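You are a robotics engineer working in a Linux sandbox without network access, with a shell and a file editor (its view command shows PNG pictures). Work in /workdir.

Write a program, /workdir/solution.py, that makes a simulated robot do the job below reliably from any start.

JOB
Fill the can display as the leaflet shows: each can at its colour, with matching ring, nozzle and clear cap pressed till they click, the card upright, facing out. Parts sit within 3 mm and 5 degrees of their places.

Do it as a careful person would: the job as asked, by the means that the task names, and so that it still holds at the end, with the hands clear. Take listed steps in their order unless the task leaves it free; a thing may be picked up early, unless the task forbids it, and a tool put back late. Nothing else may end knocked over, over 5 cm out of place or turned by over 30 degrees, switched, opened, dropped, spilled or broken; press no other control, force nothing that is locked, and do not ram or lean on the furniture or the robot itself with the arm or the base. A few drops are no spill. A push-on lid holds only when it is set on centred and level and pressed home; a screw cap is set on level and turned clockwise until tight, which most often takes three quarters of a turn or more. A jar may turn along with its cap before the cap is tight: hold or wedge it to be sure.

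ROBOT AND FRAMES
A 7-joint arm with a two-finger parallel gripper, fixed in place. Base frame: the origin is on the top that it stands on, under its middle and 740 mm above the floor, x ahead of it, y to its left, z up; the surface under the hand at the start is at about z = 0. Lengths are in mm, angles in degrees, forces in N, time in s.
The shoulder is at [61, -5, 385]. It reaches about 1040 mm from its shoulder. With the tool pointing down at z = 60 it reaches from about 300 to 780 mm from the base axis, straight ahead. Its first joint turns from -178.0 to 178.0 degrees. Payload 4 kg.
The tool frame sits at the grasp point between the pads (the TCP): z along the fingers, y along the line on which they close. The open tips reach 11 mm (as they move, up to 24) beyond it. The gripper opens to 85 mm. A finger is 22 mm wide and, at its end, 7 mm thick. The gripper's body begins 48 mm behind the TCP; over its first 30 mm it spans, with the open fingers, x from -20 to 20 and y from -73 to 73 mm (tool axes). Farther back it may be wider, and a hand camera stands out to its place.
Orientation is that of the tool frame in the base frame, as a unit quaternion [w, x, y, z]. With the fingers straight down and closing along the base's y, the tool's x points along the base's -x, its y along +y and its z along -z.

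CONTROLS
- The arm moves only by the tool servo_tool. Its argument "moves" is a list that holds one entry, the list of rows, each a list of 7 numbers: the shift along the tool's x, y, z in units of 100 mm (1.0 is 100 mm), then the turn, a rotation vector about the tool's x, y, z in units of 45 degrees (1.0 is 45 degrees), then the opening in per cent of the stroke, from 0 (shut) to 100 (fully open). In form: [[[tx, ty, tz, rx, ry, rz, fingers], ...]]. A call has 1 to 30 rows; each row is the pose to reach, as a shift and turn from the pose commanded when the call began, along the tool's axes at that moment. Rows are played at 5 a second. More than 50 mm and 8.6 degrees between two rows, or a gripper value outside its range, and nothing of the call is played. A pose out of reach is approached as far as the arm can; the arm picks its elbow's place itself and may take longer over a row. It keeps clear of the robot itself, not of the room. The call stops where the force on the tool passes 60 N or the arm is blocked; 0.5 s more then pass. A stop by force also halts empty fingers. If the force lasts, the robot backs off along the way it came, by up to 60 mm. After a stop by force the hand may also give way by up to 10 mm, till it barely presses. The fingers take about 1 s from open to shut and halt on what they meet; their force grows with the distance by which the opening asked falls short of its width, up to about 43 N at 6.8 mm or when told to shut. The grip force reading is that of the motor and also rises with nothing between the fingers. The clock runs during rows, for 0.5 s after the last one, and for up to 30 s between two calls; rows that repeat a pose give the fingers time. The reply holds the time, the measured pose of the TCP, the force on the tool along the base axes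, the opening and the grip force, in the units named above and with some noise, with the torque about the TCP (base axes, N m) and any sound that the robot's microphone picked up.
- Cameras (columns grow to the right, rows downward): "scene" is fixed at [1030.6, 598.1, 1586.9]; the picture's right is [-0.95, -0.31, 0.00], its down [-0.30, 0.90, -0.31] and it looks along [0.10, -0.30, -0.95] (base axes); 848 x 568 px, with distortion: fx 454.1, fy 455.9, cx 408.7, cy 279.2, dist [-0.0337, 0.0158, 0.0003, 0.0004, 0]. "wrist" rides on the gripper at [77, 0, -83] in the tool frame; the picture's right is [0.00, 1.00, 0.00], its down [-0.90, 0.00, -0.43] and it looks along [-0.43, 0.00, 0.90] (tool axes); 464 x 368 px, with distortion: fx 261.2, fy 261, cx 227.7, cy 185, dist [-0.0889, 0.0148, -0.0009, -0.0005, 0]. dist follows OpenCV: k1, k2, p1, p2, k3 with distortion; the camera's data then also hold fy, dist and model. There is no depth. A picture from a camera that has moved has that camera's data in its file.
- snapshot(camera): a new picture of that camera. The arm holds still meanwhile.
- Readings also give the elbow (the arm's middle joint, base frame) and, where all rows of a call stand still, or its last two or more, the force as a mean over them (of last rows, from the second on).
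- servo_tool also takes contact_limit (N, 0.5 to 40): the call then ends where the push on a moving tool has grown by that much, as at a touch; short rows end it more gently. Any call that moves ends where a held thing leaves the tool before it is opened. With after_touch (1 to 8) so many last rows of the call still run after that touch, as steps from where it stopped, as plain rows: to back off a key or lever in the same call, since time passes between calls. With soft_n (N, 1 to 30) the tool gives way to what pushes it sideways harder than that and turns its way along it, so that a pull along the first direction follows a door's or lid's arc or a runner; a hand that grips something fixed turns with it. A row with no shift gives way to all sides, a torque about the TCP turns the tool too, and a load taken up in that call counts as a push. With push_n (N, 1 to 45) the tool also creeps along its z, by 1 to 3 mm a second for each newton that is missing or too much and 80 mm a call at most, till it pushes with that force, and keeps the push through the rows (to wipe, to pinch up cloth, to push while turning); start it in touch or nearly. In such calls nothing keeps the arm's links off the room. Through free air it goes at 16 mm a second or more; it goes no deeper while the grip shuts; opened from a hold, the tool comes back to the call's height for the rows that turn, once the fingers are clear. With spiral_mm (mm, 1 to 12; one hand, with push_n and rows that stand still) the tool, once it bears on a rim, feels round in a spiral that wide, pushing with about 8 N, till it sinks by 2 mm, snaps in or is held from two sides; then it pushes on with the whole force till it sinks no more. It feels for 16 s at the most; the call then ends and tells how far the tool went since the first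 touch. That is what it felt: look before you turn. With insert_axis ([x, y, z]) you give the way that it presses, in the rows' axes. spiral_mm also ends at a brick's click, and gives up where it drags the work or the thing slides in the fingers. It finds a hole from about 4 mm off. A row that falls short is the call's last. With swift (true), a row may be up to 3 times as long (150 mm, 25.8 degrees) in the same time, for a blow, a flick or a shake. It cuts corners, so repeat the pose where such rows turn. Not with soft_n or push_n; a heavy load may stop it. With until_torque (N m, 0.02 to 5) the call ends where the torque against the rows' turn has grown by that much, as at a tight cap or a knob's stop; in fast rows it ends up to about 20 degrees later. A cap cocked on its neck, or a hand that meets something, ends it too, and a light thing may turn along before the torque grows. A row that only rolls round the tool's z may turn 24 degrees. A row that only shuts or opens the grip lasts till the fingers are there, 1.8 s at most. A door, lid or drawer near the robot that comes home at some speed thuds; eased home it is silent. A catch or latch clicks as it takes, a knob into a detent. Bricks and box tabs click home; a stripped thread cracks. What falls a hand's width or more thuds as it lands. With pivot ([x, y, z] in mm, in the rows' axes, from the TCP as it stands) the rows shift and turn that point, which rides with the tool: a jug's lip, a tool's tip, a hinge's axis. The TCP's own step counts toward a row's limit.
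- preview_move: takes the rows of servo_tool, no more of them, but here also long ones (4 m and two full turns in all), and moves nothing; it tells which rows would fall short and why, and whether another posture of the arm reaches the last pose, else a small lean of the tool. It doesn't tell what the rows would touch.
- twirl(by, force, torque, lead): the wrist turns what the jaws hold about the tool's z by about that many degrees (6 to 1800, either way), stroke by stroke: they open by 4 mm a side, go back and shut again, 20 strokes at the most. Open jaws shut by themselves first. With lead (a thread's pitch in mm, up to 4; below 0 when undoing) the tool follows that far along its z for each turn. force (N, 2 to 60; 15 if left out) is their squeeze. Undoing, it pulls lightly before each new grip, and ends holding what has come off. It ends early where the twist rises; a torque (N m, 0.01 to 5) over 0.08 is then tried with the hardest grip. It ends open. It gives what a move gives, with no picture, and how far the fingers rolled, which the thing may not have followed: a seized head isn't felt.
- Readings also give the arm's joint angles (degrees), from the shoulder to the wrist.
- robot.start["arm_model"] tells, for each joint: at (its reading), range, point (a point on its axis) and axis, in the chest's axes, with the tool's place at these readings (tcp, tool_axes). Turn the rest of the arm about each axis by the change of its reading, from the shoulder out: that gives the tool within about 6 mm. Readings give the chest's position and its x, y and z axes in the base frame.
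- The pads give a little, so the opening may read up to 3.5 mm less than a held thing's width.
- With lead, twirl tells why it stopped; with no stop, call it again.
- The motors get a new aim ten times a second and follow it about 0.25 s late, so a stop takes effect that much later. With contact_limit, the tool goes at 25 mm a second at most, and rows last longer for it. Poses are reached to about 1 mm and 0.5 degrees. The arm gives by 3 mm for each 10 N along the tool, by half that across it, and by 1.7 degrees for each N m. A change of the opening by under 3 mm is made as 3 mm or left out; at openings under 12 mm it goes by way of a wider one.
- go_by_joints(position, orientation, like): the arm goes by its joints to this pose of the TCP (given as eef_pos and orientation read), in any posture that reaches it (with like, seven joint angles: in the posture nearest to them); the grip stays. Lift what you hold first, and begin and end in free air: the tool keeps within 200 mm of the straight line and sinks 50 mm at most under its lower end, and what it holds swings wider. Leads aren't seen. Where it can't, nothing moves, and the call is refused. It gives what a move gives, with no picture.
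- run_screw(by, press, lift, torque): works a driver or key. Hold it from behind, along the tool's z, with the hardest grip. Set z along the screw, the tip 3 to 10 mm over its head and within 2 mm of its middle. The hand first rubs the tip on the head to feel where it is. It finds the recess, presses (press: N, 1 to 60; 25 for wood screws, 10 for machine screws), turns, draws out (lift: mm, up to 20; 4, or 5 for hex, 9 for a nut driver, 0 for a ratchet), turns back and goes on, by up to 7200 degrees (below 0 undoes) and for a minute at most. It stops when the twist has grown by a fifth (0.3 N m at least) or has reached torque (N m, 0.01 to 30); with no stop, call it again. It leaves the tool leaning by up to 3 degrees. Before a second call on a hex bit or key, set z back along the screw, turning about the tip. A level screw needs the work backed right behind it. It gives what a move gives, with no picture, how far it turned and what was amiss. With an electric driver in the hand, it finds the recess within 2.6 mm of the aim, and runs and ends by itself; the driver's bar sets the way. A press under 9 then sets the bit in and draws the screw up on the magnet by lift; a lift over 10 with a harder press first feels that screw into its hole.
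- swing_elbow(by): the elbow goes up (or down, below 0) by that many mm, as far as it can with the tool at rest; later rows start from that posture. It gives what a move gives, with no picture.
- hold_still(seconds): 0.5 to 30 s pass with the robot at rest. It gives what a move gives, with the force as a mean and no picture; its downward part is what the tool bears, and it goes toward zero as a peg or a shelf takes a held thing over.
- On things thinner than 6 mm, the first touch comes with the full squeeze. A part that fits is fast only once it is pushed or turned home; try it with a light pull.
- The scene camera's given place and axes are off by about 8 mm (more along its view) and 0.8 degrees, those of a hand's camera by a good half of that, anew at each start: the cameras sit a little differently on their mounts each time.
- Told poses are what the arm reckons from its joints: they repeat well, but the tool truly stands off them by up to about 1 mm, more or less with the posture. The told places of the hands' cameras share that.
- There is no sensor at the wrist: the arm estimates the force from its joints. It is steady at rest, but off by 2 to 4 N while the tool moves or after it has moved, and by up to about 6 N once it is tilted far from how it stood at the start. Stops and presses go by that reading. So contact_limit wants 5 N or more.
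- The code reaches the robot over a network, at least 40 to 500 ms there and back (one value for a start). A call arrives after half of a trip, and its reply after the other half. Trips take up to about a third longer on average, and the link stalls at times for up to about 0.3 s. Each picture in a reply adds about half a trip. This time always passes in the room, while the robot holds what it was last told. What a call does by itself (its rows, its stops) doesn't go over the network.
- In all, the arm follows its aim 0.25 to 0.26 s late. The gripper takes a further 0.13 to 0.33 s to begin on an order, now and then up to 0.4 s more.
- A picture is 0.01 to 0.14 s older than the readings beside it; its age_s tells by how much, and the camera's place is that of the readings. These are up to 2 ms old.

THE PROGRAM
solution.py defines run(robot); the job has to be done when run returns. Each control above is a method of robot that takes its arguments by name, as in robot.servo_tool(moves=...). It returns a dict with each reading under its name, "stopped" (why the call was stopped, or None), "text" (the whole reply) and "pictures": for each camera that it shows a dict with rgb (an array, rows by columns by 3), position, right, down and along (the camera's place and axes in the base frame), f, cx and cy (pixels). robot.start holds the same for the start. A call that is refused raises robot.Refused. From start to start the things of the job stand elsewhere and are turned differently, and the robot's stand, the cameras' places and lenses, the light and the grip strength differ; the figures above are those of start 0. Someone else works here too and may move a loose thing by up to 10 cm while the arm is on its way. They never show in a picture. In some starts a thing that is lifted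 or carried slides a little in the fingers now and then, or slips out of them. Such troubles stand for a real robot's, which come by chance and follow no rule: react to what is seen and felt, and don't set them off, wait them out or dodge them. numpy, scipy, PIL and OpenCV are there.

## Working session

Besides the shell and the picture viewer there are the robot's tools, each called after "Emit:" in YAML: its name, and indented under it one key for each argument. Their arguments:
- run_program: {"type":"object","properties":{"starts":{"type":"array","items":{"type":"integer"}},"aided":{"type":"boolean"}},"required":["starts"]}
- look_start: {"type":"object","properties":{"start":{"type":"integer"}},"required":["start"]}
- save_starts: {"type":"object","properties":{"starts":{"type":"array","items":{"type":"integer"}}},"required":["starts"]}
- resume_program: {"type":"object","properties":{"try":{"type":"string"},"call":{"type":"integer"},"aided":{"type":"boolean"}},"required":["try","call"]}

Start 0 reads:
time: 0.0
eef_pos: [525.0, -141.2, 313.5]
orientation: [0.0, -0.001, 1.0, 0.0]
force: [0.0, 0.0, 0.0]
moment: [0.0, 0.0, 0.0]
opening: 85.2
gripper_force: 0.0
joint angles: [13.1, 34.4, 49.8, 87.6, -27.2, 70.8, -139.1]
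elbow: [297.0, 47.1, 729.1]
chest position: [-0.2, 0.1, 384.8]
chest axes: [[1.0, 0.0, 0.0], [0.0, 1.0, 0.0], [0.0, 0.0, 1.0]]
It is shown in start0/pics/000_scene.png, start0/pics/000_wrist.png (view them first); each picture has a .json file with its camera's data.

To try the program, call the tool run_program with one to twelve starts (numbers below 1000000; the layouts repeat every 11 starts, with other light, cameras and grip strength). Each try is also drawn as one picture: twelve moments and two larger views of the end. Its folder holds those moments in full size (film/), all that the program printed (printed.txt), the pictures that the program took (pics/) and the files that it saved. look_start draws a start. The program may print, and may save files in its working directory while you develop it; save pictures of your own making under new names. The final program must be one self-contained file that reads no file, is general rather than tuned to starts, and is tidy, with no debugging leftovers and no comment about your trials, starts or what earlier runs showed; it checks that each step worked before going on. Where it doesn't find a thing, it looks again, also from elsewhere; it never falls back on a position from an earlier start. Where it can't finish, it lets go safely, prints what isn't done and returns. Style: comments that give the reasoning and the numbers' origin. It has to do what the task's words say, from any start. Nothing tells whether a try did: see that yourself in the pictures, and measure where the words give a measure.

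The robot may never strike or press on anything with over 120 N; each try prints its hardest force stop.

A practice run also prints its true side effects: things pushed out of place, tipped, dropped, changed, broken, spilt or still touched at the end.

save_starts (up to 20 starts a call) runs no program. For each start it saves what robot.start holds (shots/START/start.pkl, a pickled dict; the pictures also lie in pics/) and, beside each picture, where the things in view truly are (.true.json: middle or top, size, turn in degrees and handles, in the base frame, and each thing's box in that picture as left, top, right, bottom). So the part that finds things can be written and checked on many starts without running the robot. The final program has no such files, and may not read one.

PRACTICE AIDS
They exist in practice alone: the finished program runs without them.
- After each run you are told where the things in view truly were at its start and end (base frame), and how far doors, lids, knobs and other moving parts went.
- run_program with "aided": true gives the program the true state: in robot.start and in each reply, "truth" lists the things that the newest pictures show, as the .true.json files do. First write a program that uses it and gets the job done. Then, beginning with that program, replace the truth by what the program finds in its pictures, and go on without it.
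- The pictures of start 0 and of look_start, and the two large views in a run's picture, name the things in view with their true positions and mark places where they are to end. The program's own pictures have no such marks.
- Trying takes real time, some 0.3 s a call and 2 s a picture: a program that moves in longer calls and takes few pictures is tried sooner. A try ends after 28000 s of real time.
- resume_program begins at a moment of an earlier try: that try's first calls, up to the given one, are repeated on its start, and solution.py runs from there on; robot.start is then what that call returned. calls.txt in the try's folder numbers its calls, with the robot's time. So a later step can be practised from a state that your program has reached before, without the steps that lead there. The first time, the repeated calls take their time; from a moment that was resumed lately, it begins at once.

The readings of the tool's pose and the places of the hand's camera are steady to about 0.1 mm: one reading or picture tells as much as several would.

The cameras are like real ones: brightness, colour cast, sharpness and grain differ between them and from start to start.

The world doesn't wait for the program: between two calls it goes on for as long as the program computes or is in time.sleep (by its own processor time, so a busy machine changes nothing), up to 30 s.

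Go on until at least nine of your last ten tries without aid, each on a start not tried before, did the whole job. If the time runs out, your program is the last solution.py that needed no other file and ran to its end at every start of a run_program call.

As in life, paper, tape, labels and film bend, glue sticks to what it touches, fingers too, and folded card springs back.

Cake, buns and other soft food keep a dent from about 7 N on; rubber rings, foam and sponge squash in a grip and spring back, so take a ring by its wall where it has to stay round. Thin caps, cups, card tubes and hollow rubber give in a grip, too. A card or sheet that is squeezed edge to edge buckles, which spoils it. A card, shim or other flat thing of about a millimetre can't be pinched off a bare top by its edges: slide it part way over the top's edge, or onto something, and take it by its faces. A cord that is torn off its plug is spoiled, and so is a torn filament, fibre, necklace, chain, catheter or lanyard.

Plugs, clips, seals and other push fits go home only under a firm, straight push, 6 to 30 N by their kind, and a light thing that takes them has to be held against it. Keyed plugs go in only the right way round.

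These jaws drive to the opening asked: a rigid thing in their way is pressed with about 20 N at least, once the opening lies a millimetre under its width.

```bash
cd /workdir; ls -laR . | head -50; cat start0/pics/*.json; nproc; python3 -c "import cv2, scipy, numpy; print(cv2.__version__, scipy.__version__, numpy.__version__)"
```

```text
.:
total 16
drwxr-xr-x  4 agent agent 4096 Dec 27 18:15 .
drwxr-xr-x 22 root  root  4096 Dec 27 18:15 ..
drwxr-xr-x  2 agent agent 4096 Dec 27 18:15 pics
drwxr-xr-x  3 agent agent 4096 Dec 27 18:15 start0

./pics:
total 8
drwxr-xr-x 2 agent agent 4096 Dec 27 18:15 .
drwxr-xr-x 4 agent agent 4096 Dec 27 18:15 ..

./start0:
total 12
drwxr-xr-x 3 agent agent 4096 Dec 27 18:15 .
drwxr-xr-x 4 agent agent 4096 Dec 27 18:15 ..
drwxr-xr-x 2 agent agent 4096 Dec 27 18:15 pics

./start0/pics:
total 1028
drwxr-xr-x 2 agent agent   4096 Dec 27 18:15 .
drwxr-xr-x 3 agent agent   4096 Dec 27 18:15 ..
-rw-r--r-- 1 agent agent    275 Jan  1  1970 000_scene.json
-rw-r--r-- 1 agent agent 746774 Jan  1  1970 000_scene.png
-rw-r--r-- 1 agent agent    270 Jan  1  1970 000_wrist.json
-rw-r--r-- 1 agent agent 286175 Jan  1  1970 000_wrist.png
{"position": [1030.6, 598.1, 1586.9], "right": [-0.9495, -0.3138, 0.0], "down": [-0.298, 0.9017, -0.3133], "along": [0.0983, -0.2974, -0.9497], "f": 454.1, "cx": 408.7, "cy": 279.2, "fy": 455.9, "dist": [-0.0337, 0.0158, 0.0003, 0.0004, 0], "model": "radial", "age_s": 0.018}{"position": [447.9, -140.9, 397.2], "right": [-0.0016, 1.0, 0.0009], "down": [0.903, 0.001, 0.4299], "along": [0.4299, 0.0014, -0.903], "f": 261.2, "cx": 227.7, "cy": 185.0, "fy": 261.0, "dist": [-0.0889, 0.0148, -0.0009, -0.0005, 0], "model": "radial", "age_s": 0.024}2
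4.12.0 1.16.1 2.3.5
```

View /workdir/start0/pics/000_scene.png

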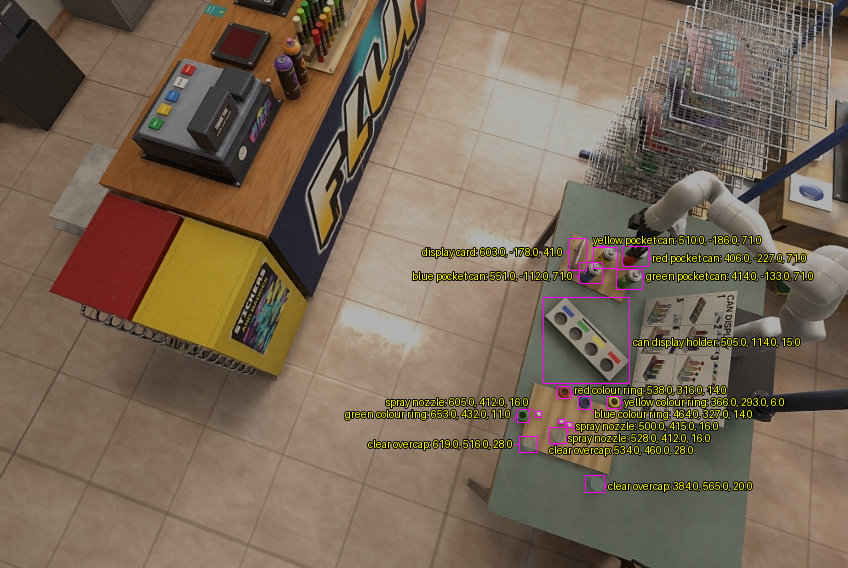

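View /workdir/start0/pics/000_wrist.png

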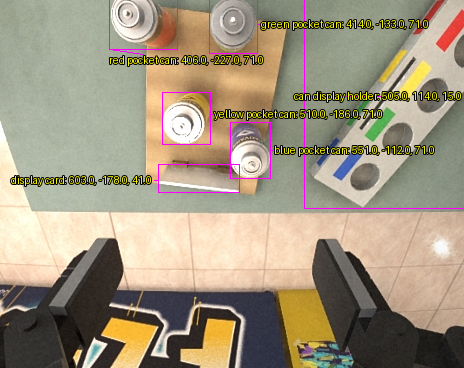

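Emit:
save_starts:
  starts: [0,1,2,3,4,5,6,7,8,9,10,11,12,13,14,15,16,17,18,19]

```text
shots/0: start.pkl, pics/000_scene.true.json, pics/000_wrist.true.json
shots/1: start.pkl, pics/000_scene.true.json, pics/000_wrist.true.json
shots/2: start.pkl, pics/000_scene.true.json, pics/000_wrist.true.json
shots/3: start.pkl, pics/000_scene.true.json, pics/000_wrist.true.json
shots/4: start.pkl, pics/000_scene.true.json, pics/000_wrist.true.json
shots/5: start.pkl, pics/000_scene.true.json, pics/000_wrist.true.json
shots/6: start.pkl, pics/000_scene.true.json, pics/000_wrist.true.json
shots/7: start.pkl, pics/000_scene.true.json, pics/000_wrist.true.json
shots/8: start.pkl, pics/000_scene.true.json, pics/000_wrist.true.json
shots/9: start.pkl, pics/000_scene.true.json, pics/000_wrist.true.json
shots/10: start.pkl, pics/000_scene.true.json, pics/000_wrist.true.json
shots/11: start.pkl, pics/000_scene.true.json, pics/000_wrist.true.json
shots/12: start.pkl, pics/000_scene.true.json, pics/000_wrist.true.json
shots/13: start.pkl, pics/000_scene.true.json, pics/000_wrist.true.json
shots/14: start.pkl, pics/000_scene.true.json, pics/000_wrist.true.json
shots/15: start.pkl, pics/000_scene.true.json, pics/000_wrist.true.json
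shots/16: start.pkl, pics/000_scene.true.json, pics/000_wrist.true.json
shots/17: start.pkl, pics/000_scene.true.json, pics/000_wrist.true.json
shots/18: start.pkl, pics/000_scene.true.json, pics/000_wrist.true.json
shots/19: start.pkl, pics/000_scene.true.json, pics/000_wrist.true.json
```

```bash
cd /workdir; ls -R shots | head -40; cat shots/0/pics/*.true.json
```

```text
shots:
0
1
10
11
12
13
14
15
16
17
18
19
2
3
4
5
6
7
8
9

shots/0:
pics
start.pkl

shots/0/pics:
000_scene.json
000_scene.png
000_scene.true.json
000_wrist.json
000_wrist.png
000_wrist.true.json

shots/1:
pics
start.pkl

shots/1/pics:
000_scene.json
{"time_s": 0.0, "things": [{"name": "can display holder", "centre": [505.0, 114.0, 15.0], "size": [300.0, 105.0, 30.0], "yaw": -30.0, "tilt": 0, "foot_top_z": [0.0, 30.0], "box": [543, 297, 629, 383]}, {"name": "red pocket can", "centre": [406.0, -227.0, 71.0], "size": [45.0, 45.0, 125.0], "yaw": 144.0, "tilt": 0, "foot_top_z": [8.0, 133.0], "box": [622, 246, 648, 266]}, {"name": "yellow pocket can", "centre": [510.0, -186.0, 71.0], "size": [45.0, 45.0, 125.0], "yaw": -177.0, "tilt": 0, "foot_top_z": [8.0, 133.0], "box": [593, 247, 617, 268]}, {"name": "green pocket can", "centre": [414.0, -133.0, 71.0], "size": [45.0, 45.0, 125.0], "yaw": -153.0, "tilt": 0, "foot_top_z": [8.0, 133.0], "box": [616, 269, 642, 289]}, {"name": "blue pocket can", "centre": [551.0, -112.0, 71.0], "size": [45.0, 45.0, 125.0], "yaw": -168.0, "tilt": 0, "foot_top_z": [8.0, 133.0], "box": [579, 262, 602, 283]}, {"name": "display card", "centre": [603.0, -178.0, 41.0], "size": [110.0, 4.0, 65.0], "yaw": 83.0, "tilt": 0, "foot_top_z": [8.0, 73.0], "box": [569, 238, 586, 270]}, {"name": "red colour ring", "centre": [538.0, 316.0, 14.0], "size": [39.0, 39.0, 12.0], "yaw": 101.0, "tilt":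 0, "foot_top_z": [8.0, 20.0], "box": [557, 386, 570, 398]}, {"name": "spray nozzle", "centre": [605.0, 412.0, 16.0], "size": [15.0, 15.0, 16.0], "yaw": 90.0, "tilt": 0, "foot_top_z": [8.0, 24.0], "box": [535, 411, 541, 417]}, {"name": "clear overcap", "centre": [619.0, 516.0, 28.0], "size": [46.0, 46.0, 39.0], "yaw": 80.0, "tilt": 0, "foot_top_z": [8.0, 47.0], "box": [519, 436, 537, 452]}, {"name": "yellow colour ring", "centre": [366.0, 293.0, 6.0], "size": [39.0, 39.0, 12.0], "yaw": 81.0, "tilt": 0, "foot_top_z": [0.0, 12.0], "box": [607, 396, 620, 408]}, {"name": "spray nozzle", "centre": [528.0, 412.0, 16.0], "size": [15.0, 15.0, 16.0], "yaw": 90.0, "tilt": 0, "foot_top_z": [8.0, 24.0], "box": [558, 419, 564, 423]}, {"name": "clear overcap", "centre": [534.0, 460.0, 28.0], "size": [46.0, 46.0, 39.0], "yaw": 177.0, "tilt": 0, "foot_top_z": [8.0, 47.0], "box": [549, 427, 566, 443]}, {"name": "green colour ring", "centre": [653.0, 432.0, 11.0], "size": [39.0, 39.0, 12.0], "yaw": -86.0, "tilt": 15, "foot_top_z": [0.0, 21.0], "box": [517, 409, 529, 422]}, {"name": "spray nozzle", "centre": [500.0, 415.0, 16.0], "size": [15.0, 15.0, 16.0], "yaw": 170.0, "tilt": 0, "foot_top_z": [8.0, 24.0], "box": [566, 422, 572, 427]}, {"name": "clear overcap", "centre": [384.0, 565.0, 20.0], "size": [46.0, 46.0, 39.0], "yaw": 106.0, "tilt": 0, "foot_top_z": [0.0, 39.0], "box": [585, 475, 604, 492]}, {"name": "blue colour ring", "centre": [464.0, 327.0, 14.0], "size": [39.0, 39.0, 12.0], "yaw": 139.0, "tilt": 0, "foot_top_z": [8.0, 20.0], "box": [578, 396, 590, 409]}]}{"time_s": 0.0, "things": [{"name": "can display holder", "centre": [505.0, 114.0, 15.0], "size": [300.0, 105.0, 30.0], "yaw": -30.0, "tilt": 0, "foot_top_z": [0.0, 30.0], "box": [304, -17, 474, 208]}, {"name": "red pocket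 can", "centre": [406.0, -227.0, 71.0], "size": [45.0, 45.0, 125.0], "yaw": 144.0, "tilt": 0, "foot_top_z": [8.0, 133.0], "box": [109, -11, 177, 49]}, {"name": "yellow pocket can", "centre": [510.0, -186.0, 71.0], "size": [45.0, 45.0, 125.0], "yaw": -177.0, "tilt": 0, "foot_top_z": [8.0, 133.0], "box": [162, 92, 210, 144]}, {"name": "green pocket can", "centre": [414.0, -133.0, 71.0], "size": [45.0, 45.0, 125.0], "yaw": -153.0, "tilt": 0, "foot_top_z": [8.0, 133.0], "box": [209, -3, 257, 53]}, {"name": "blue pocket can", "centre": [551.0, -112.0, 71.0], "size": [45.0, 45.0, 125.0], "yaw": -168.0, "tilt": 0, "foot_top_z": [8.0, 133.0], "box": [230, 122, 270, 178]}, {"name": "display card", "centre": [603.0, -178.0, 41.0], "size": [110.0, 4.0, 65.0], "yaw": 83.0, "tilt": 0, "foot_top_z": [8.0, 73.0], "box": [158, 164, 239, 192]}, {"name": "red colour ring", "centre": [538.0, 316.0, 14.0], "size": [39.0, 39.0, 12.0], "yaw": 101.0, "tilt": 0, "foot_top_z": [8.0, 20.0]}, {"name": "spray nozzle", "centre": [605.0, 412.0, 16.0], "size": [15.0, 15.0, 16.0], "yaw": 90.0, "tilt": 0, "foot_top_z": [8.0, 24.0]}, {"name": "clear overcap", "centre": [619.0, 516.0, 28.0], "size": [46.0, 46.0, 39.0], "yaw": 80.0, "tilt": 0, "foot_top_z": [8.0, 47.0]}, {"name": "yellow colour ring", "centre": [366.0, 293.0, 6.0], "size": [39.0, 39.0, 12.0], "yaw": 81.0, "tilt": 0, "foot_top_z": [0.0, 12.0]}, {"name": "spray nozzle", "centre": [528.0, 412.0, 16.0], "size": [15.0, 15.0, 16.0], "yaw": 90.0, "tilt": 0, "foot_top_z": [8.0, 24.0]}, {"name": "clear overcap", "centre": [534.0, 460.0, 28.0], "size": [46.0, 46.0, 39.0], "yaw": 177.0, "tilt": 0, "foot_top_z": [8.0, 47.0]}, {"name": "green colour ring", "centre": [653.0, 432.0, 11.0], "size": [39.0, 39.0, 12.0], "yaw": -86.0, "tilt": 15, "foot_top_z":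 [0.0, 21.0]}, {"name": "spray nozzle", "centre": [500.0, 415.0, 16.0], "size": [15.0, 15.0, 16.0], "yaw": 170.0, "tilt": 0, "foot_top_z": [8.0, 24.0]}, {"name": "clear overcap", "centre": [384.0, 565.0, 20.0], "size": [46.0, 46.0, 39.0], "yaw": 106.0, "tilt": 0, "foot_top_z": [0.0, 39.0]}, {"name": "blue colour ring", "centre": [464.0, 327.0, 14.0], "size": [39.0, 39.0, 12.0], "yaw": 139.0, "tilt": 0, "foot_top_z": [8.0, 20.0]}]}
```

```bash
cd /workdir; python3 -c "
import json,pickle
for s in range(12):
    t=json.load(open(f'shots/{s}/pics/000_scene.true.json'))
    st=pickle.load(open(f'shots/{s}/start.pkl','rb'))
    print('---',s,st['eef_pos'],st['orientation'],st['pictures']['scene']['position'], st['pictures']['scene']['rgb'].shape,st['pictures']['wrist']['rgb'].shape)
    for x in t['things']: print('  ',x['name'],x['centre'],x['size'],x['yaw'],x['tilt'],x['foot_top_z'],[k for k in x if k not in ('name','centre','size','yaw','tilt','foot_top_z','box')])
st=pickle.load(open('shots/0/start.pkl','rb'))
for k,v in st.items():
    if k!='pictures': print(k,v)
"
```

```text
--- 0 [525.0, -141.2, 313.5] [0.0, -0.001, 1.0, 0.0] [1030.6  598.1 1586.9] (568, 848, 3) (368, 464, 3)
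   can display holder [505.0, 114.0, 15.0] [300.0, 105.0, 30.0] -30.0 0 [0.0, 30.0] []
   red pocket can [406.0, -227.0, 71.0] [45.0, 45.0, 125.0] 144.0 0 [8.0, 133.0] []
   yellow pocket can [510.0, -186.0, 71.0] [45.0, 45.0, 125.0] -177.0 0 [8.0, 133.0] []
   green pocket can [414.0, -133.0, 71.0] [45.0, 45.0, 125.0] -153.0 0 [8.0, 133.0] []
   blue pocket can [551.0, -112.0, 71.0] [45.0, 45.0, 125.0] -168.0 0 [8.0, 133.0] []
   display card [603.0, -178.0, 41.0] [110.0, 4.0, 65.0] 83.0 0 [8.0, 73.0] []
   red colour ring [538.0, 316.0, 14.0] [39.0, 39.0, 12.0] 101.0 0 [8.0, 20.0] []
   spray nozzle [605.0, 412.0, 16.0] [15.0, 15.0, 16.0] 90.0 0 [8.0, 24.0] []
   clear overcap [619.0, 516.0, 28.0] [46.0, 46.0, 39.0] 80.0 0 [8.0, 47.0] []
   yellow colour ring [366.0, 293.0, 6.0] [39.0, 39.0, 12.0] 81.0 0 [0.0, 12.0] []
   spray nozzle [528.0, 412.0, 16.0] [15.0, 15.0, 16.0] 90.0 0 [8.0, 24.0] []
   clear overcap [534.0, 460.0, 28.0] [46.0, 46.0, 39.0] 177.0 0 [8.0, 47.0] []
   green colour ring [653.0, 432.0, 11.0] [39.0, 39.0, 12.0] -86.0 15 [0.0, 21.0] []
   spray nozzle [500.0, 415.0, 16.0] [15.0, 15.0, 16.0] 170.0 0 [8.0, 24.0] []
   clear overcap [384.0, 565.0, 20.0] [46.0, 46.0, 39.0] 106.0 0 [0.0, 39.0] []
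   blue colour ring [464.0, 327.0, 14.0] [39.0, 39.0, 12.0] 139.0 0 [8.0, 20.0] []
--- 1 [542.9, -31.9, 259.8] [0.001, 0.0, 1.0, 0.0] [ 490.4 1075.7 1424.9] (568, 848, 3) (368, 464, 3)
   can display holder [682.0, 90.0, 15.0] [300.0, 105.0, 30.0] 124.0 0 [0.0, 30.0] []
   red pocket can [806.0, -217.0, 71.0] [45.0, 45.0, 125.0] -42.0 0 [8.0, 133.0] []
   yellow pocket can [874.0, -147.0, 71.0] [45.0, 45.0, 125.0] -116.0 0 [8.0, 133.0] []
   green pocket can [656.0, -76.0, 22.0] [45.0, 45.0, 125.0] -136.0 90 [-3.0, 48.0] []
   blue pocket can [787.0, -94.0, 71.0] [45.0, 45.0, 125.0] -129.0 0 [8.0, 133.0] []
   display card [909.0, -89.0, 41.0] [110.0, 4.0, 65.0] 135.0 0 [8.0, 73.0] []
   red colour ring [506.0, 250.0, 14.0] [39.0, 39.0, 12.0] 57.0 0 [8.0, 20.0] []
   spray nozzle [526.0, 330.0, 16.0] [15.0, 15.0, 16.0] 135.0 0 [8.0, 24.0] []
   clear overcap [467.0, 406.0, 28.0] [46.0, 46.0, 39.0] 160.0 0 [8.0, 47.0] []
   yellow colour ring [415.0, 88.0, 14.0] [39.0, 39.0, 12.0] 93.0 0 [8.0, 20.0] []
   spray nozzle [471.0, 276.0, 16.0] [15.0, 15.0, 16.0] 135.0 0 [8.0, 24.0] []
   clear overcap [407.0, 346.0, 28.0] [46.0, 46.0, 39.0] -92.0 0 [8.0, 47.0] []
   green colour ring [571.0, 285.0, 14.0] [39.0, 39.0, 12.0] 135.0 0 [8.0, 20.0] []
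   spray nozzle [417.0, 222.0, 16.0] [15.0, 15.0, 16.0] 135.0 0 [8.0, 24.0] []
   clear overcap [298.0, 317.0, 20.0] [46.0, 46.0, 39.0] -173.0 0 [0.0, 39.0] []
   blue colour ring [455.0, 196.0, 14.0] [39.0, 39.0, 12.0] -60.0 0 [8.0, 20.0] []
--- 2 [418.4, 172.8, 259.2] [0.0, 0.001, 1.0, -0.001] [ 788.   974.9 1597. ] (568, 848, 3) (368, 464, 3)
   can display holder [656.0, 69.0, 15.0] [300.0, 105.0, 30.0] 23.0 0 [0.0, 30.0] []
   red pocket can [778.0, -256.0, 71.0] [45.0, 45.0, 125.0] 157.0 0 [8.0, 133.0] []
   yellow pocket can [881.0, -172.0, 71.0] [45.0, 45.0, 125.0] -45.0 0 [8.0, 133.0] []
   green pocket can [743.0, -153.0, 71.0] [45.0, 45.0, 125.0] -139.0 0 [8.0, 133.0] []
   blue pocket can [787.0, -73.0, 71.0] [45.0, 45.0, 125.0] -101.0 0 [8.0, 133.0] []
   display card [898.0, -73.0, 41.0] [110.0, 4.0, 65.0] 131.0 0 [8.0, 73.0] []
   red colour ring [568.0, 200.0, 6.0] [39.0, 39.0, 12.0] 72.0 0 [0.0, 12.0] []
   spray nozzle [526.0, 331.0, 16.0] [15.0, 15.0, 16.0] 135.0 0 [8.0, 24.0] []
   clear overcap [453.0, 411.0, 28.0] [46.0, 46.0, 39.0] 47.0 0 [8.0, 47.0] []
   yellow colour ring [438.0, 87.0, 11.0] [39.0, 39.0, 12.0] -14.0 15 [-2.0, 23.0] []
   spray nozzle [458.0, 235.0, 16.0] [15.0, 15.0, 16.0] -43.0 0 [8.0, 24.0] []
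   clear overcap [356.0, 372.0, 20.0] [46.0, 46.0, 39.0] 61.0 0 [0.0, 39.0] []
   green colour ring [595.0, 267.0, 14.0] [39.0, 39.0, 12.0] -142.0 0 [8.0, 20.0] []
   spray nozzle [417.0, 222.0, 16.0] [15.0, 15.0, 16.0] 135.0 0 [8.0, 24.0] []
   clear overcap [244.0, 238.0, 23.0] [46.0, 46.0, 39.0] 69.0 11 [-1.0, 48.0] []
   blue colour ring [479.0, 148.0, 14.0] [39.0, 39.0, 12.0] 142.0 0 [8.0, 20.0] []
--- 3 [377.9, 391.1, 331.9] [0.0, -0.001, 1.0, 0.001] [1530.4  398.9 1583.6] (568, 848, 3) (368, 464, 3)
   can display holder [517.0, 191.0, 15.0] [300.0, 105.0, 30.0] 173.0 0 [0.0, 30.0] []
   red pocket can [699.0, -147.0, 71.0] [45.0, 45.0, 125.0] 173.0 0 [8.0, 133.0] []
   yellow pocket can [775.0, -70.0, 71.0] [45.0, 45.0, 125.0] 113.0 0 [8.0, 133.0] []
   green pocket can [616.0, -49.0, 71.0] [45.0, 45.0, 125.0] -137.0 0 [8.0, 133.0] []
   blue pocket can [664.0, 2.0, 71.0] [45.0, 45.0, 125.0] 79.0 0 [8.0, 133.0] []
   display card [768.0, 36.0, 41.0] [110.0, 4.0, 65.0] 133.0 0 [8.0, 73.0] []
   red colour ring [375.0, 372.0, 14.0] [39.0, 39.0, 12.0] 135.0 0 [8.0, 20.0] []
   spray nozzle [384.0, 472.0, 16.0] [15.0, 15.0, 16.0] 135.0 0 [8.0, 24.0] []
   clear overcap [173.0, 462.0, 20.0] [46.0, 46.0, 39.0] -32.0 0 [0.0, 39.0] []
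   yellow colour ring [266.0, 263.0, 14.0] [39.0, 39.0, 12.0] 135.0 0 [8.0, 20.0] []
   spray nozzle [322.0, 449.0, 16.0] [15.0, 15.0, 16.0] -38.0 0 [8.0, 24.0] []
   clear overcap [278.0, 470.0, 28.0] [46.0, 46.0, 39.0] 135.0 0 [8.0, 47.0] []
   green colour ring [449.0, 453.0, 14.0] [39.0, 39.0, 12.0] -109.0 0 [8.0, 20.0] []
   spray nozzle [270.0, 353.0, 16.0] [15.0, 15.0, 16.0] 67.0 0 [8.0, 24.0] []
   clear overcap [314.0, 530.0, 28.0] [46.0, 46.0, 39.0] -164.0 0 [8.0, 47.0] []
   blue colour ring [321.0, 318.0, 14.0] [39.0, 39.0, 12.0] 135.0 0 [8.0, 20.0] []
--- 4 [465.6, 224.4, 339.9] [-0.001, 0.0, 1.0, 0.0] [ 452.3 1776.5  914.4] (568, 848, 3) (368, 464, 3)
   can display holder [557.0, 91.0, 15.0] [300.0, 105.0, 30.0] 141.0 0 [0.0, 30.0] []
   red pocket can [763.0, -201.0, 71.0] [45.0, 45.0, 125.0] 144.0 0 [8.0, 133.0] []
   yellow pocket can [820.0, -102.0, 71.0] [45.0, 45.0, 125.0] -136.0 0 [8.0, 133.0] []
   green pocket can [684.0, -85.0, 71.0] [45.0, 45.0, 125.0] 131.0 0 [8.0, 133.0] []
   blue pocket can [761.0, -42.0, 71.0] [45.0, 45.0, 125.0] -136.0 0 [8.0, 133.0] []
   display card [851.0, -12.0, 41.0] [110.0, 4.0, 65.0] 134.0 0 [8.0, 73.0] []
   red colour ring [456.0, 267.0, 14.0] [39.0, 39.0, 12.0] -95.0 0 [8.0, 20.0] []
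   spray nozzle [380.0, 405.0, 16.0] [15.0, 15.0, 16.0] -117.0 0 [8.0, 24.0] []
   clear overcap [322.0, 421.0, 28.0] [46.0, 46.0, 39.0] -65.0 0 [8.0, 47.0] []
   yellow colour ring [337.0, 193.0, 14.0] [39.0, 39.0, 12.0] 135.0 0 [8.0, 20.0] []
   spray nozzle [365.0, 342.0, 16.0] [15.0, 15.0, 16.0] 5.0 0 [8.0, 24.0] []
   clear overcap [351.0, 505.0, 20.0] [46.0, 46.0, 39.0] -123.0 0 [0.0, 39.0] []
   green colour ring [525.0, 340.0, 14.0] [39.0, 39.0, 12.0] 41.0 0 [8.0, 20.0] []
   spray nozzle [352.0, 280.0, 16.0] [15.0, 15.0, 16.0] -172.0 0 [8.0, 24.0] []
   clear overcap [204.0, 359.0, 20.0] [46.0, 46.0, 39.0] 63.0 0 [0.0, 39.0] []
   blue colour ring [390.0, 237.0, 14.0] [39.0, 39.0, 12.0] -129.0 0 [8.0, 20.0] []
--- 5 [278.9, 466.6, 279.6] [0.0, 0.0, 1.0, 0.0] [ 421.  1423.2 1212.7] (568, 848, 3) (368, 464, 3)
   can display holder [622.0, 51.0, 15.0] [300.0, 105.0, 30.0] -8.0 0 [0.0, 30.0] []
   red pocket can [819.0, -224.0, 71.0] [45.0, 45.0, 125.0] 79.0 0 [8.0, 133.0] []
   yellow pocket can [889.0, -304.0, 63.0] [45.0, 45.0, 125.0] 169.0 0 [0.0, 125.0] []
   green pocket can [741.0, -165.0, 71.0] [45.0, 45.0, 125.0] 121.0 0 [8.0, 133.0] []
   blue pocket can [790.0, -103.0, 71.0] [45.0, 45.0, 125.0] 162.0 0 [8.0, 133.0] []
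   display card [896.0, -50.0, 41.0] [110.0, 4.0, 65.0] 138.0 0 [8.0, 73.0] []
   red colour ring [511.0, 221.0, 14.0] [39.0, 39.0, 12.0] 17.0 0 [8.0, 20.0] []
   spray nozzle [526.0, 331.0, 16.0] [15.0, 15.0, 16.0] 135.0 0 [8.0, 24.0] []
   clear overcap [432.0, 407.0, 26.0] [46.0, 46.0, 39.0] -29.0 20 [-2.0, 54.0] []
   yellow colour ring [383.0, 117.0, 14.0] [39.0, 39.0, 12.0] 27.0 0 [8.0, 20.0] []
   spray nozzle [501.0, 296.0, 16.0] [15.0, 15.0, 16.0] -47.0 0 [8.0, 24.0] []
   clear overcap [296.0, 313.0, 20.0] [46.0, 46.0, 39.0] -146.0 0 [0.0, 39.0] []
   green colour ring [628.0, 283.0, 10.0] [39.0, 39.0, 12.0] 45.0 15 [-2.0, 23.0] []
   spray nozzle [422.0, 197.0, 16.0] [15.0, 15.0, 16.0] 162.0 0 [8.0, 24.0] []
   clear overcap [363.0, 257.0, 28.0] [46.0, 46.0, 39.0] 49.0 0 [8.0, 47.0] []
   blue colour ring [448.0, 151.0, 14.0] [39.0, 39.0, 12.0] -83.0 0 [8.0, 20.0] []
--- 6 [538.7, 73.2, 275.0] [0.0, -0.001, 1.0, 0.0] [ 751.7 1602.1  924.8] (568, 848, 3) (368, 464, 3)
   can display holder [362.0, 320.0, 15.0] [300.0, 105.0, 30.0] -172.0 0 [0.0, 30.0] []
   red pocket can [254.0, 0.0, 71.0] [45.0, 45.0, 125.0] -35.0 0 [8.0, 133.0] []
   yellow pocket can [356.0, 13.0, 71.0] [45.0, 45.0, 125.0] 172.0 0 [8.0, 133.0] []
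   green pocket can [273.0, 140.0, 71.0] [45.0, 45.0, 125.0] -53.0 0 [8.0, 133.0] []
   blue pocket can [353.0, 144.0, 71.0] [45.0, 45.0, 125.0] 148.0 0 [8.0, 133.0] []
   display card [446.0, 43.0, 41.0] [110.0, 4.0, 65.0] 82.0 0 [8.0, 73.0] []
   red colour ring [401.0, 561.0, 14.0] [39.0, 39.0, 12.0] 88.0 0 [8.0, 20.0] []
   spray nozzle [455.0, 612.0, 16.0] [15.0, 15.0, 16.0] 90.0 0 [8.0, 24.0] []
   clear overcap [292.0, 761.0, 20.0] [46.0, 46.0, 39.0] -63.0 0 [0.0, 39.0] []
   yellow colour ring [215.0, 527.0, 14.0] [39.0, 39.0, 12.0] -49.0 0 [8.0, 20.0] []
   spray nozzle [378.0, 612.0, 16.0] [15.0, 15.0, 16.0] 90.0 0 [8.0, 24.0] []
   clear overcap [379.0, 686.0, 28.0] [46.0, 46.0, 39.0] 90.0 0 [8.0, 47.0] []
   green colour ring [502.0, 549.0, 11.0] [39.0, 39.0, 12.0] 165.0 16 [-1.0, 23.0] []
   spray nozzle [301.0, 612.0, 16.0] [15.0, 15.0, 16.0] 90.0 0 [8.0, 24.0] []
   clear overcap [452.0, 683.0, 28.0] [46.0, 46.0, 39.0] -146.0 0 [8.0, 47.0] []
   blue colour ring [301.0, 548.0, 14.0] [39.0, 39.0, 12.0] 90.0 0 [8.0, 20.0] []
--- 7 [368.7, 354.5, 343.9] [0.0, 0.0, 1.0, 0.0] [1183.8 1523.7 1069.6] (568, 848, 3) (368, 464, 3)
   can display holder [384.0, 344.0, 15.0] [300.0, 105.0, 30.0] 71.0 0 [0.0, 30.0] []
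   red pocket can [281.0, -119.0, 22.0] [45.0, 45.0, 125.0] -179.0 90 [-8.0, 53.0] []
   yellow pocket can [363.0, -72.0, 63.0] [45.0, 45.0, 125.0] 46.0 0 [0.0, 125.0] []
   green pocket can [267.0, 132.0, 71.0] [45.0, 45.0, 125.0] 137.0 0 [8.0, 133.0] []
   blue pocket can [392.0, 132.0, 71.0] [45.0, 45.0, 125.0] 112.0 0 [8.0, 133.0] []
   display card [441.0, 49.0, 41.0] [110.0, 4.0, 65.0] 87.0 0 [8.0, 73.0] []
   red colour ring [364.0, 550.0, 14.0] [39.0, 39.0, 12.0] -74.0 0 [8.0, 20.0] []
   spray nozzle [456.0, 612.0, 16.0] [15.0, 15.0, 16.0] 90.0 0 [8.0, 24.0] []
   clear overcap [415.0, 759.0, 20.0] [46.0, 46.0, 39.0] 4.0 0 [0.0, 39.0] []
   yellow colour ring [225.0, 548.0, 14.0] [39.0, 39.0, 12.0] 90.0 0 [8.0, 20.0] []
   spray nozzle [369.0, 617.0, 16.0] [15.0, 15.0, 16.0] 145.0 0 [8.0, 24.0] []
   clear overcap [456.0, 693.0, 28.0] [46.0, 46.0, 39.0] 5.0 0 [8.0, 47.0] []
   green colour ring [456.0, 548.0, 14.0] [39.0, 39.0, 12.0] 90.0 0 [8.0, 20.0] []
   spray nozzle [302.0, 612.0, 16.0] [15.0, 15.0, 16.0] 90.0 0 [8.0, 24.0] []
   clear overcap [254.0, 676.0, 28.0] [46.0, 46.0, 39.0] -45.0 0 [8.0, 47.0] []
   blue colour ring [302.0, 548.0, 14.0] [39.0, 39.0, 12.0] 90.0 0 [8.0, 20.0] []
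--- 8 [485.2, -244.8, 356.4] [0.0, 0.0, 1.0, 0.0] [1244.  1127.1 1586.2] (568, 848, 3) (368, 464, 3)
   can display holder [655.0, 55.0, 15.0] [300.0, 105.0, 30.0] -112.0 0 [0.0, 30.0] []
   red pocket can [822.0, -254.0, 71.0] [45.0, 45.0, 125.0] -3.0 0 [8.0, 133.0] []
   yellow pocket can [878.0, -170.0, 71.0] [45.0, 45.0, 125.0] 26.0 0 [8.0, 133.0] []
   green pocket can [719.0, -143.0, 71.0] [45.0, 45.0, 125.0] 118.0 0 [8.0, 133.0] []
   blue pocket can [770.0, -80.0, 71.0] [45.0, 45.0, 125.0] 101.0 0 [8.0, 133.0] []
   display card [867.0, -50.0, 41.0] [110.0, 4.0, 65.0] 144.0 0 [8.0, 73.0] []
   red colour ring [541.0, 241.0, 14.0] [39.0, 39.0, 12.0] -13.0 0 [8.0, 20.0] []
   spray nozzle [526.0, 331.0, 16.0] [15.0, 15.0, 16.0] 135.0 0 [8.0, 24.0] []
   clear overcap [425.0, 437.0, 20.0] [46.0, 46.0, 39.0] 101.0 0 [0.0, 39.0] []
   yellow colour ring [428.0, 76.0, 10.0] [39.0, 39.0, 12.0] 149.0 15 [-1.0, 22.0] []
   spray nozzle [431.0, 266.0, 16.0] [15.0, 15.0, 16.0] -141.0 0 [8.0, 24.0] []
   clear overcap [419.0, 328.0, 28.0] [46.0, 46.0, 39.0] 135.0 0 [8.0, 47.0] []
   green colour ring [623.0, 285.0, 11.0] [39.0, 39.0, 12.0] -120.0 15 [-2.0, 23.0] []
   spray nozzle [448.0, 199.0, 16.0] [15.0, 15.0, 16.0] -63.0 0 [8.0, 24.0] []
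   clear overcap [251.0, 249.0, 20.0] [46.0, 46.0, 39.0] -97.0 0 [0.0, 39.0] []
   blue colour ring [530.0, 139.0, 6.0] [39.0, 39.0, 12.0] -53.0 0 [0.0, 12.0] []
--- 9 [261.3, 476.0, 259.6] [0.0, 0.0, 1.0, 0.0] [1427.9  135.2 1577.5] (568, 848, 3) (368, 464, 3)
   can display holder [592.0, 117.0, 15.0] [300.0, 105.0, 30.0] -150.0 0 [0.0, 30.0] []
   red pocket can [822.0, -307.0, 22.0] [45.0, 45.0, 125.0] 43.0 90 [-10.0, 54.0] []
   yellow pocket can [833.0, -211.0, 63.0] [45.0, 45.0, 125.0] -49.0 0 [0.0, 125.0] []
   green pocket can [677.0, -131.0, 71.0] [45.0, 45.0, 125.0] 142.0 0 [8.0, 133.0] []
   blue pocket can [748.0, -48.0, 71.0] [45.0, 45.0, 125.0] -135.0 0 [8.0, 133.0] []
   display card [838.0, -18.0, 41.0] [110.0, 4.0, 65.0] 135.0 0 [8.0, 73.0] []
   red colour ring [446.0, 302.0, 14.0] [39.0, 39.0, 12.0] 135.0 0 [8.0, 20.0] []
   spray nozzle [438.0, 421.0, 16.0] [15.0, 15.0, 16.0] -150.0 0 [8.0, 24.0] []
   clear overcap [392.0, 471.0, 28.0] [46.0, 46.0, 39.0] -150.0 0 [8.0, 47.0] []
   yellow colour ring [360.0, 118.0, 6.0] [39.0, 39.0, 12.0] 42.0 0 [0.0, 12.0] []
   spray nozzle [383.0, 378.0, 16.0] [15.0, 15.0, 16.0] 49.0 0 [8.0, 24.0] []
   clear overcap [268.0, 392.0, 25.0] [46.0, 46.0, 39.0] 12.0 15 [-2.0, 52.0] []
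   green colour ring [517.0, 408.0, 10.0] [39.0, 39.0, 12.0] 34.0 14 [-1.0, 22.0] []
   spray nozzle [366.0, 282.0, 16.0] [15.0, 15.0, 16.0] 131.0 0 [8.0, 24.0] []
   clear overcap [180.0, 344.0, 20.0] [46.0, 46.0, 39.0] -179.0 0 [0.0, 39.0] []
   blue colour ring [400.0, 203.0, 12.0] [39.0, 39.0, 12.0] -24.0 22 [-2.0, 27.0] []
--- 10 [457.7, 293.2, 355.8] [0.0, 0.0, 1.0, 0.0] [1676.   460.7 1008. ] (568, 848, 3) (368, 464, 3)
   can display holder [461.0, -103.0, 15.0] [300.0, 105.0, 30.0] 123.0 0 [0.0, 30.0] []
   red pocket can [191.0, -244.0, 71.0] [45.0, 45.0, 125.0] -101.0 0 [8.0, 133.0] []
   yellow pocket can [120.0, -306.0, 63.0] [45.0, 45.0, 125.0] -113.0 0 [0.0, 125.0] []
   green pocket can [260.0, -205.0, 71.0] [45.0, 45.0, 125.0] 137.0 0 [8.0, 133.0] []
   blue pocket can [321.0, -240.0, 71.0] [45.0, 45.0, 125.0] -19.0 0 [8.0, 133.0] []
   display card [354.0, -351.0, 41.0] [110.0, 4.0, 65.0] 47.0 0 [8.0, 73.0] []
   red colour ring [635.0, 33.0, 14.0] [39.0, 39.0, 12.0] -23.0 0 [8.0, 20.0] []
   spray nozzle [755.0, 40.0, 16.0] [15.0, 15.0, 16.0] 45.0 0 [8.0, 24.0] []
   clear overcap [805.0, 142.0, 28.0] [46.0, 46.0, 39.0] -173.0 0 [8.0, 47.0] []
   yellow colour ring [546.0, 158.0, 14.0] [39.0, 39.0, 12.0] 45.0 0 [8.0, 20.0] []
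   spray nozzle [741.0, 95.0, 16.0] [15.0, 15.0, 16.0] -28.0 0 [8.0, 24.0] []
   clear overcap [674.0, 223.0, 28.0] [46.0, 46.0, 39.0] 60.0 0 [8.0, 47.0] []
   green colour ring [675.0, -30.0, 11.0] [39.0, 39.0, 12.0] 19.0 17 [-2.0, 25.0] []
   spray nozzle [649.0, 171.0, 16.0] [15.0, 15.0, 16.0] -73.0 0 [8.0, 24.0] []
   clear overcap [769.0, 245.0, 20.0] [46.0, 46.0, 39.0] -171.0 0 [0.0, 39.0] []
   blue colour ring [600.0, 118.0, 14.0] [39.0, 39.0, 12.0] -134.0 0 [8.0, 20.0] []
--- 11 [257.1, 334.3, 323.9] [0.0, 0.0, 1.0, 0.0] [1237.2  644.6 1583.6] (568, 848, 3) (368, 464, 3)
   can display holder [505.0, 114.0, 15.0] [300.0, 105.0, 30.0] -30.0 0 [0.0, 30.0] []
   red pocket can [406.0, -227.0, 71.0] [45.0, 45.0, 125.0] 144.0 0 [8.0, 133.0] []
   yellow pocket can [510.0, -186.0, 71.0] [45.0, 45.0, 125.0] -177.0 0 [8.0, 133.0] []
   green pocket can [414.0, -133.0, 71.0] [45.0, 45.0, 125.0] -153.0 0 [8.0, 133.0] []
   blue pocket can [551.0, -112.0, 71.0] [45.0, 45.0, 125.0] -168.0 0 [8.0, 133.0] []
   display card [603.0, -178.0, 41.0] [110.0, 4.0, 65.0] 83.0 0 [8.0, 73.0] []
   red colour ring [538.0, 316.0, 14.0] [39.0, 39.0, 12.0] 101.0 0 [8.0, 20.0] []
   spray nozzle [605.0, 412.0, 16.0] [15.0, 15.0, 16.0] 90.0 0 [8.0, 24.0] []
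   clear overcap [619.0, 516.0, 28.0] [46.0, 46.0, 39.0] 80.0 0 [8.0, 47.0] []
   yellow colour ring [366.0, 293.0, 6.0] [39.0, 39.0, 12.0] 81.0 0 [0.0, 12.0] []
   spray nozzle [528.0, 412.0, 16.0] [15.0, 15.0, 16.0] 90.0 0 [8.0, 24.0] []
   clear overcap [534.0, 460.0, 28.0] [46.0, 46.0, 39.0] 177.0 0 [8.0, 47.0] []
   green colour ring [653.0, 432.0, 11.0] [39.0, 39.0, 12.0] -86.0 15 [0.0, 21.0] []
   spray nozzle [500.0, 415.0, 16.0] [15.0, 15.0, 16.0] 170.0 0 [8.0, 24.0] []
   clear overcap [384.0, 565.0, 20.0] [46.0, 46.0, 39.0] 106.0 0 [0.0, 39.0] []
   blue colour ring [464.0, 327.0, 14.0] [39.0, 39.0, 12.0] 139.0 0 [8.0, 20.0] []
stopped None
text time: 0.0
eef_pos: [525.0, -141.2, 313.5]
orientation: [0.0, -0.001, 1.0, 0.0]
force: [0.0, 0.0, 0.0]
moment: [0.0, 0.0, 0.0]
opening: 85.2
gripper_force: 0.0
joint angles: [13.1, 34.4, 49.8, 87.6, -27.2, 70.8, -139.1]
elbow: [297.0, 47.1, 729.1]
chest position: [-0.2, 0.1, 384.8]
chest axes: [[1.0, 0.0, 0.0], [0.0, 1.0, 0.0], [0.0, 0.0, 1.0]]
time 0.0
eef_pos [525.0, -141.2, 313.5]
orientation [0.0, -0.001, 1.0, 0.0]
force [0.0, 0.0, 0.0]
moment [0.0, 0.0, 0.0]
opening 85.2
gripper_force 0.0
joint angles [13.1, 34.4, 49.8, 87.6, -27.2, 70.8, -139.1]
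elbow [297.0, 47.1, 729.1]
chest position [-0.2, 0.1, 384.8]
chest axes [[1.0, 0.0, 0.0], [0.0, 1.0, 0.0], [0.0, 0.0, 1.0]]
arm_model {'at': [13.13, 34.36, 49.81, 87.63, -27.2, 70.76, -139.12], 'range': [[-175.0, 175.0], [-126.0, 126.0], [-175.0, 175.0], [2.0, 145.0], [-175.0, 175.0], [-117.0, 117.0], [-175.0, 175.0]], 'point': [[60.0, 0.0, -128.3], [61.2, -5.2, 0.0], [178.3, 15.5, 173.7], [296.9, 47.4, 344.6], [448.8, -76.3, 273.2], [524.6, -141.5, 238.3], [524.8, -141.3, 70.8]], 'axis': [[0.0, 0.0, 1.0], [-0.2272, 0.9738, 0.0], [-0.5496, -0.1282, -0.8255], [0.4675, 0.7717, -0.4311], [-0.7145, 0.6171, 0.3296], [0.6537, 0.7567, 0.0005], [-0.0003, -0.0004, 1.0]], 'slides': [False, False, False, False, False, False, False], 'tcp': [524.8, -141.2, -71.2], 'tool_axes': [[-1.0, -0.0011, -0.0003], [-0.0011, 1.0, 0.0004], [0.0003, 0.0004, -1.0]]}
```

```bash
cd /workdir; mkdir -p my; python3 -c "
import cv2,numpy as np
ims=[cv2.resize(cv2.imread(f'shots/{s}/pics/000_scene.png'),(636,426)) for s in range(12)]
cv2.imwrite('my/scenes.png',np.vstack([np.hstack(ims[i*3:i*3+3]) for i in range(4)]))
ims=[cv2.resize(cv2.imread(f'shots/{s}/pics/000_wrist.png'),(464,368)) for s in range(12)]
cv2.imwrite('my/wrists.png',np.vstack([np.hstack(ims[i*4:i*4+4]) for i in range(3)]))
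im=cv2.imread('shots/0/pics/000_scene.png')[200:520,480:800]
cv2.imwrite('my/s0.png',cv2.resize(im,None,fx=4,fy=4,interpolation=cv2.INTER_CUBIC))
"
```

```text
(no output)
```

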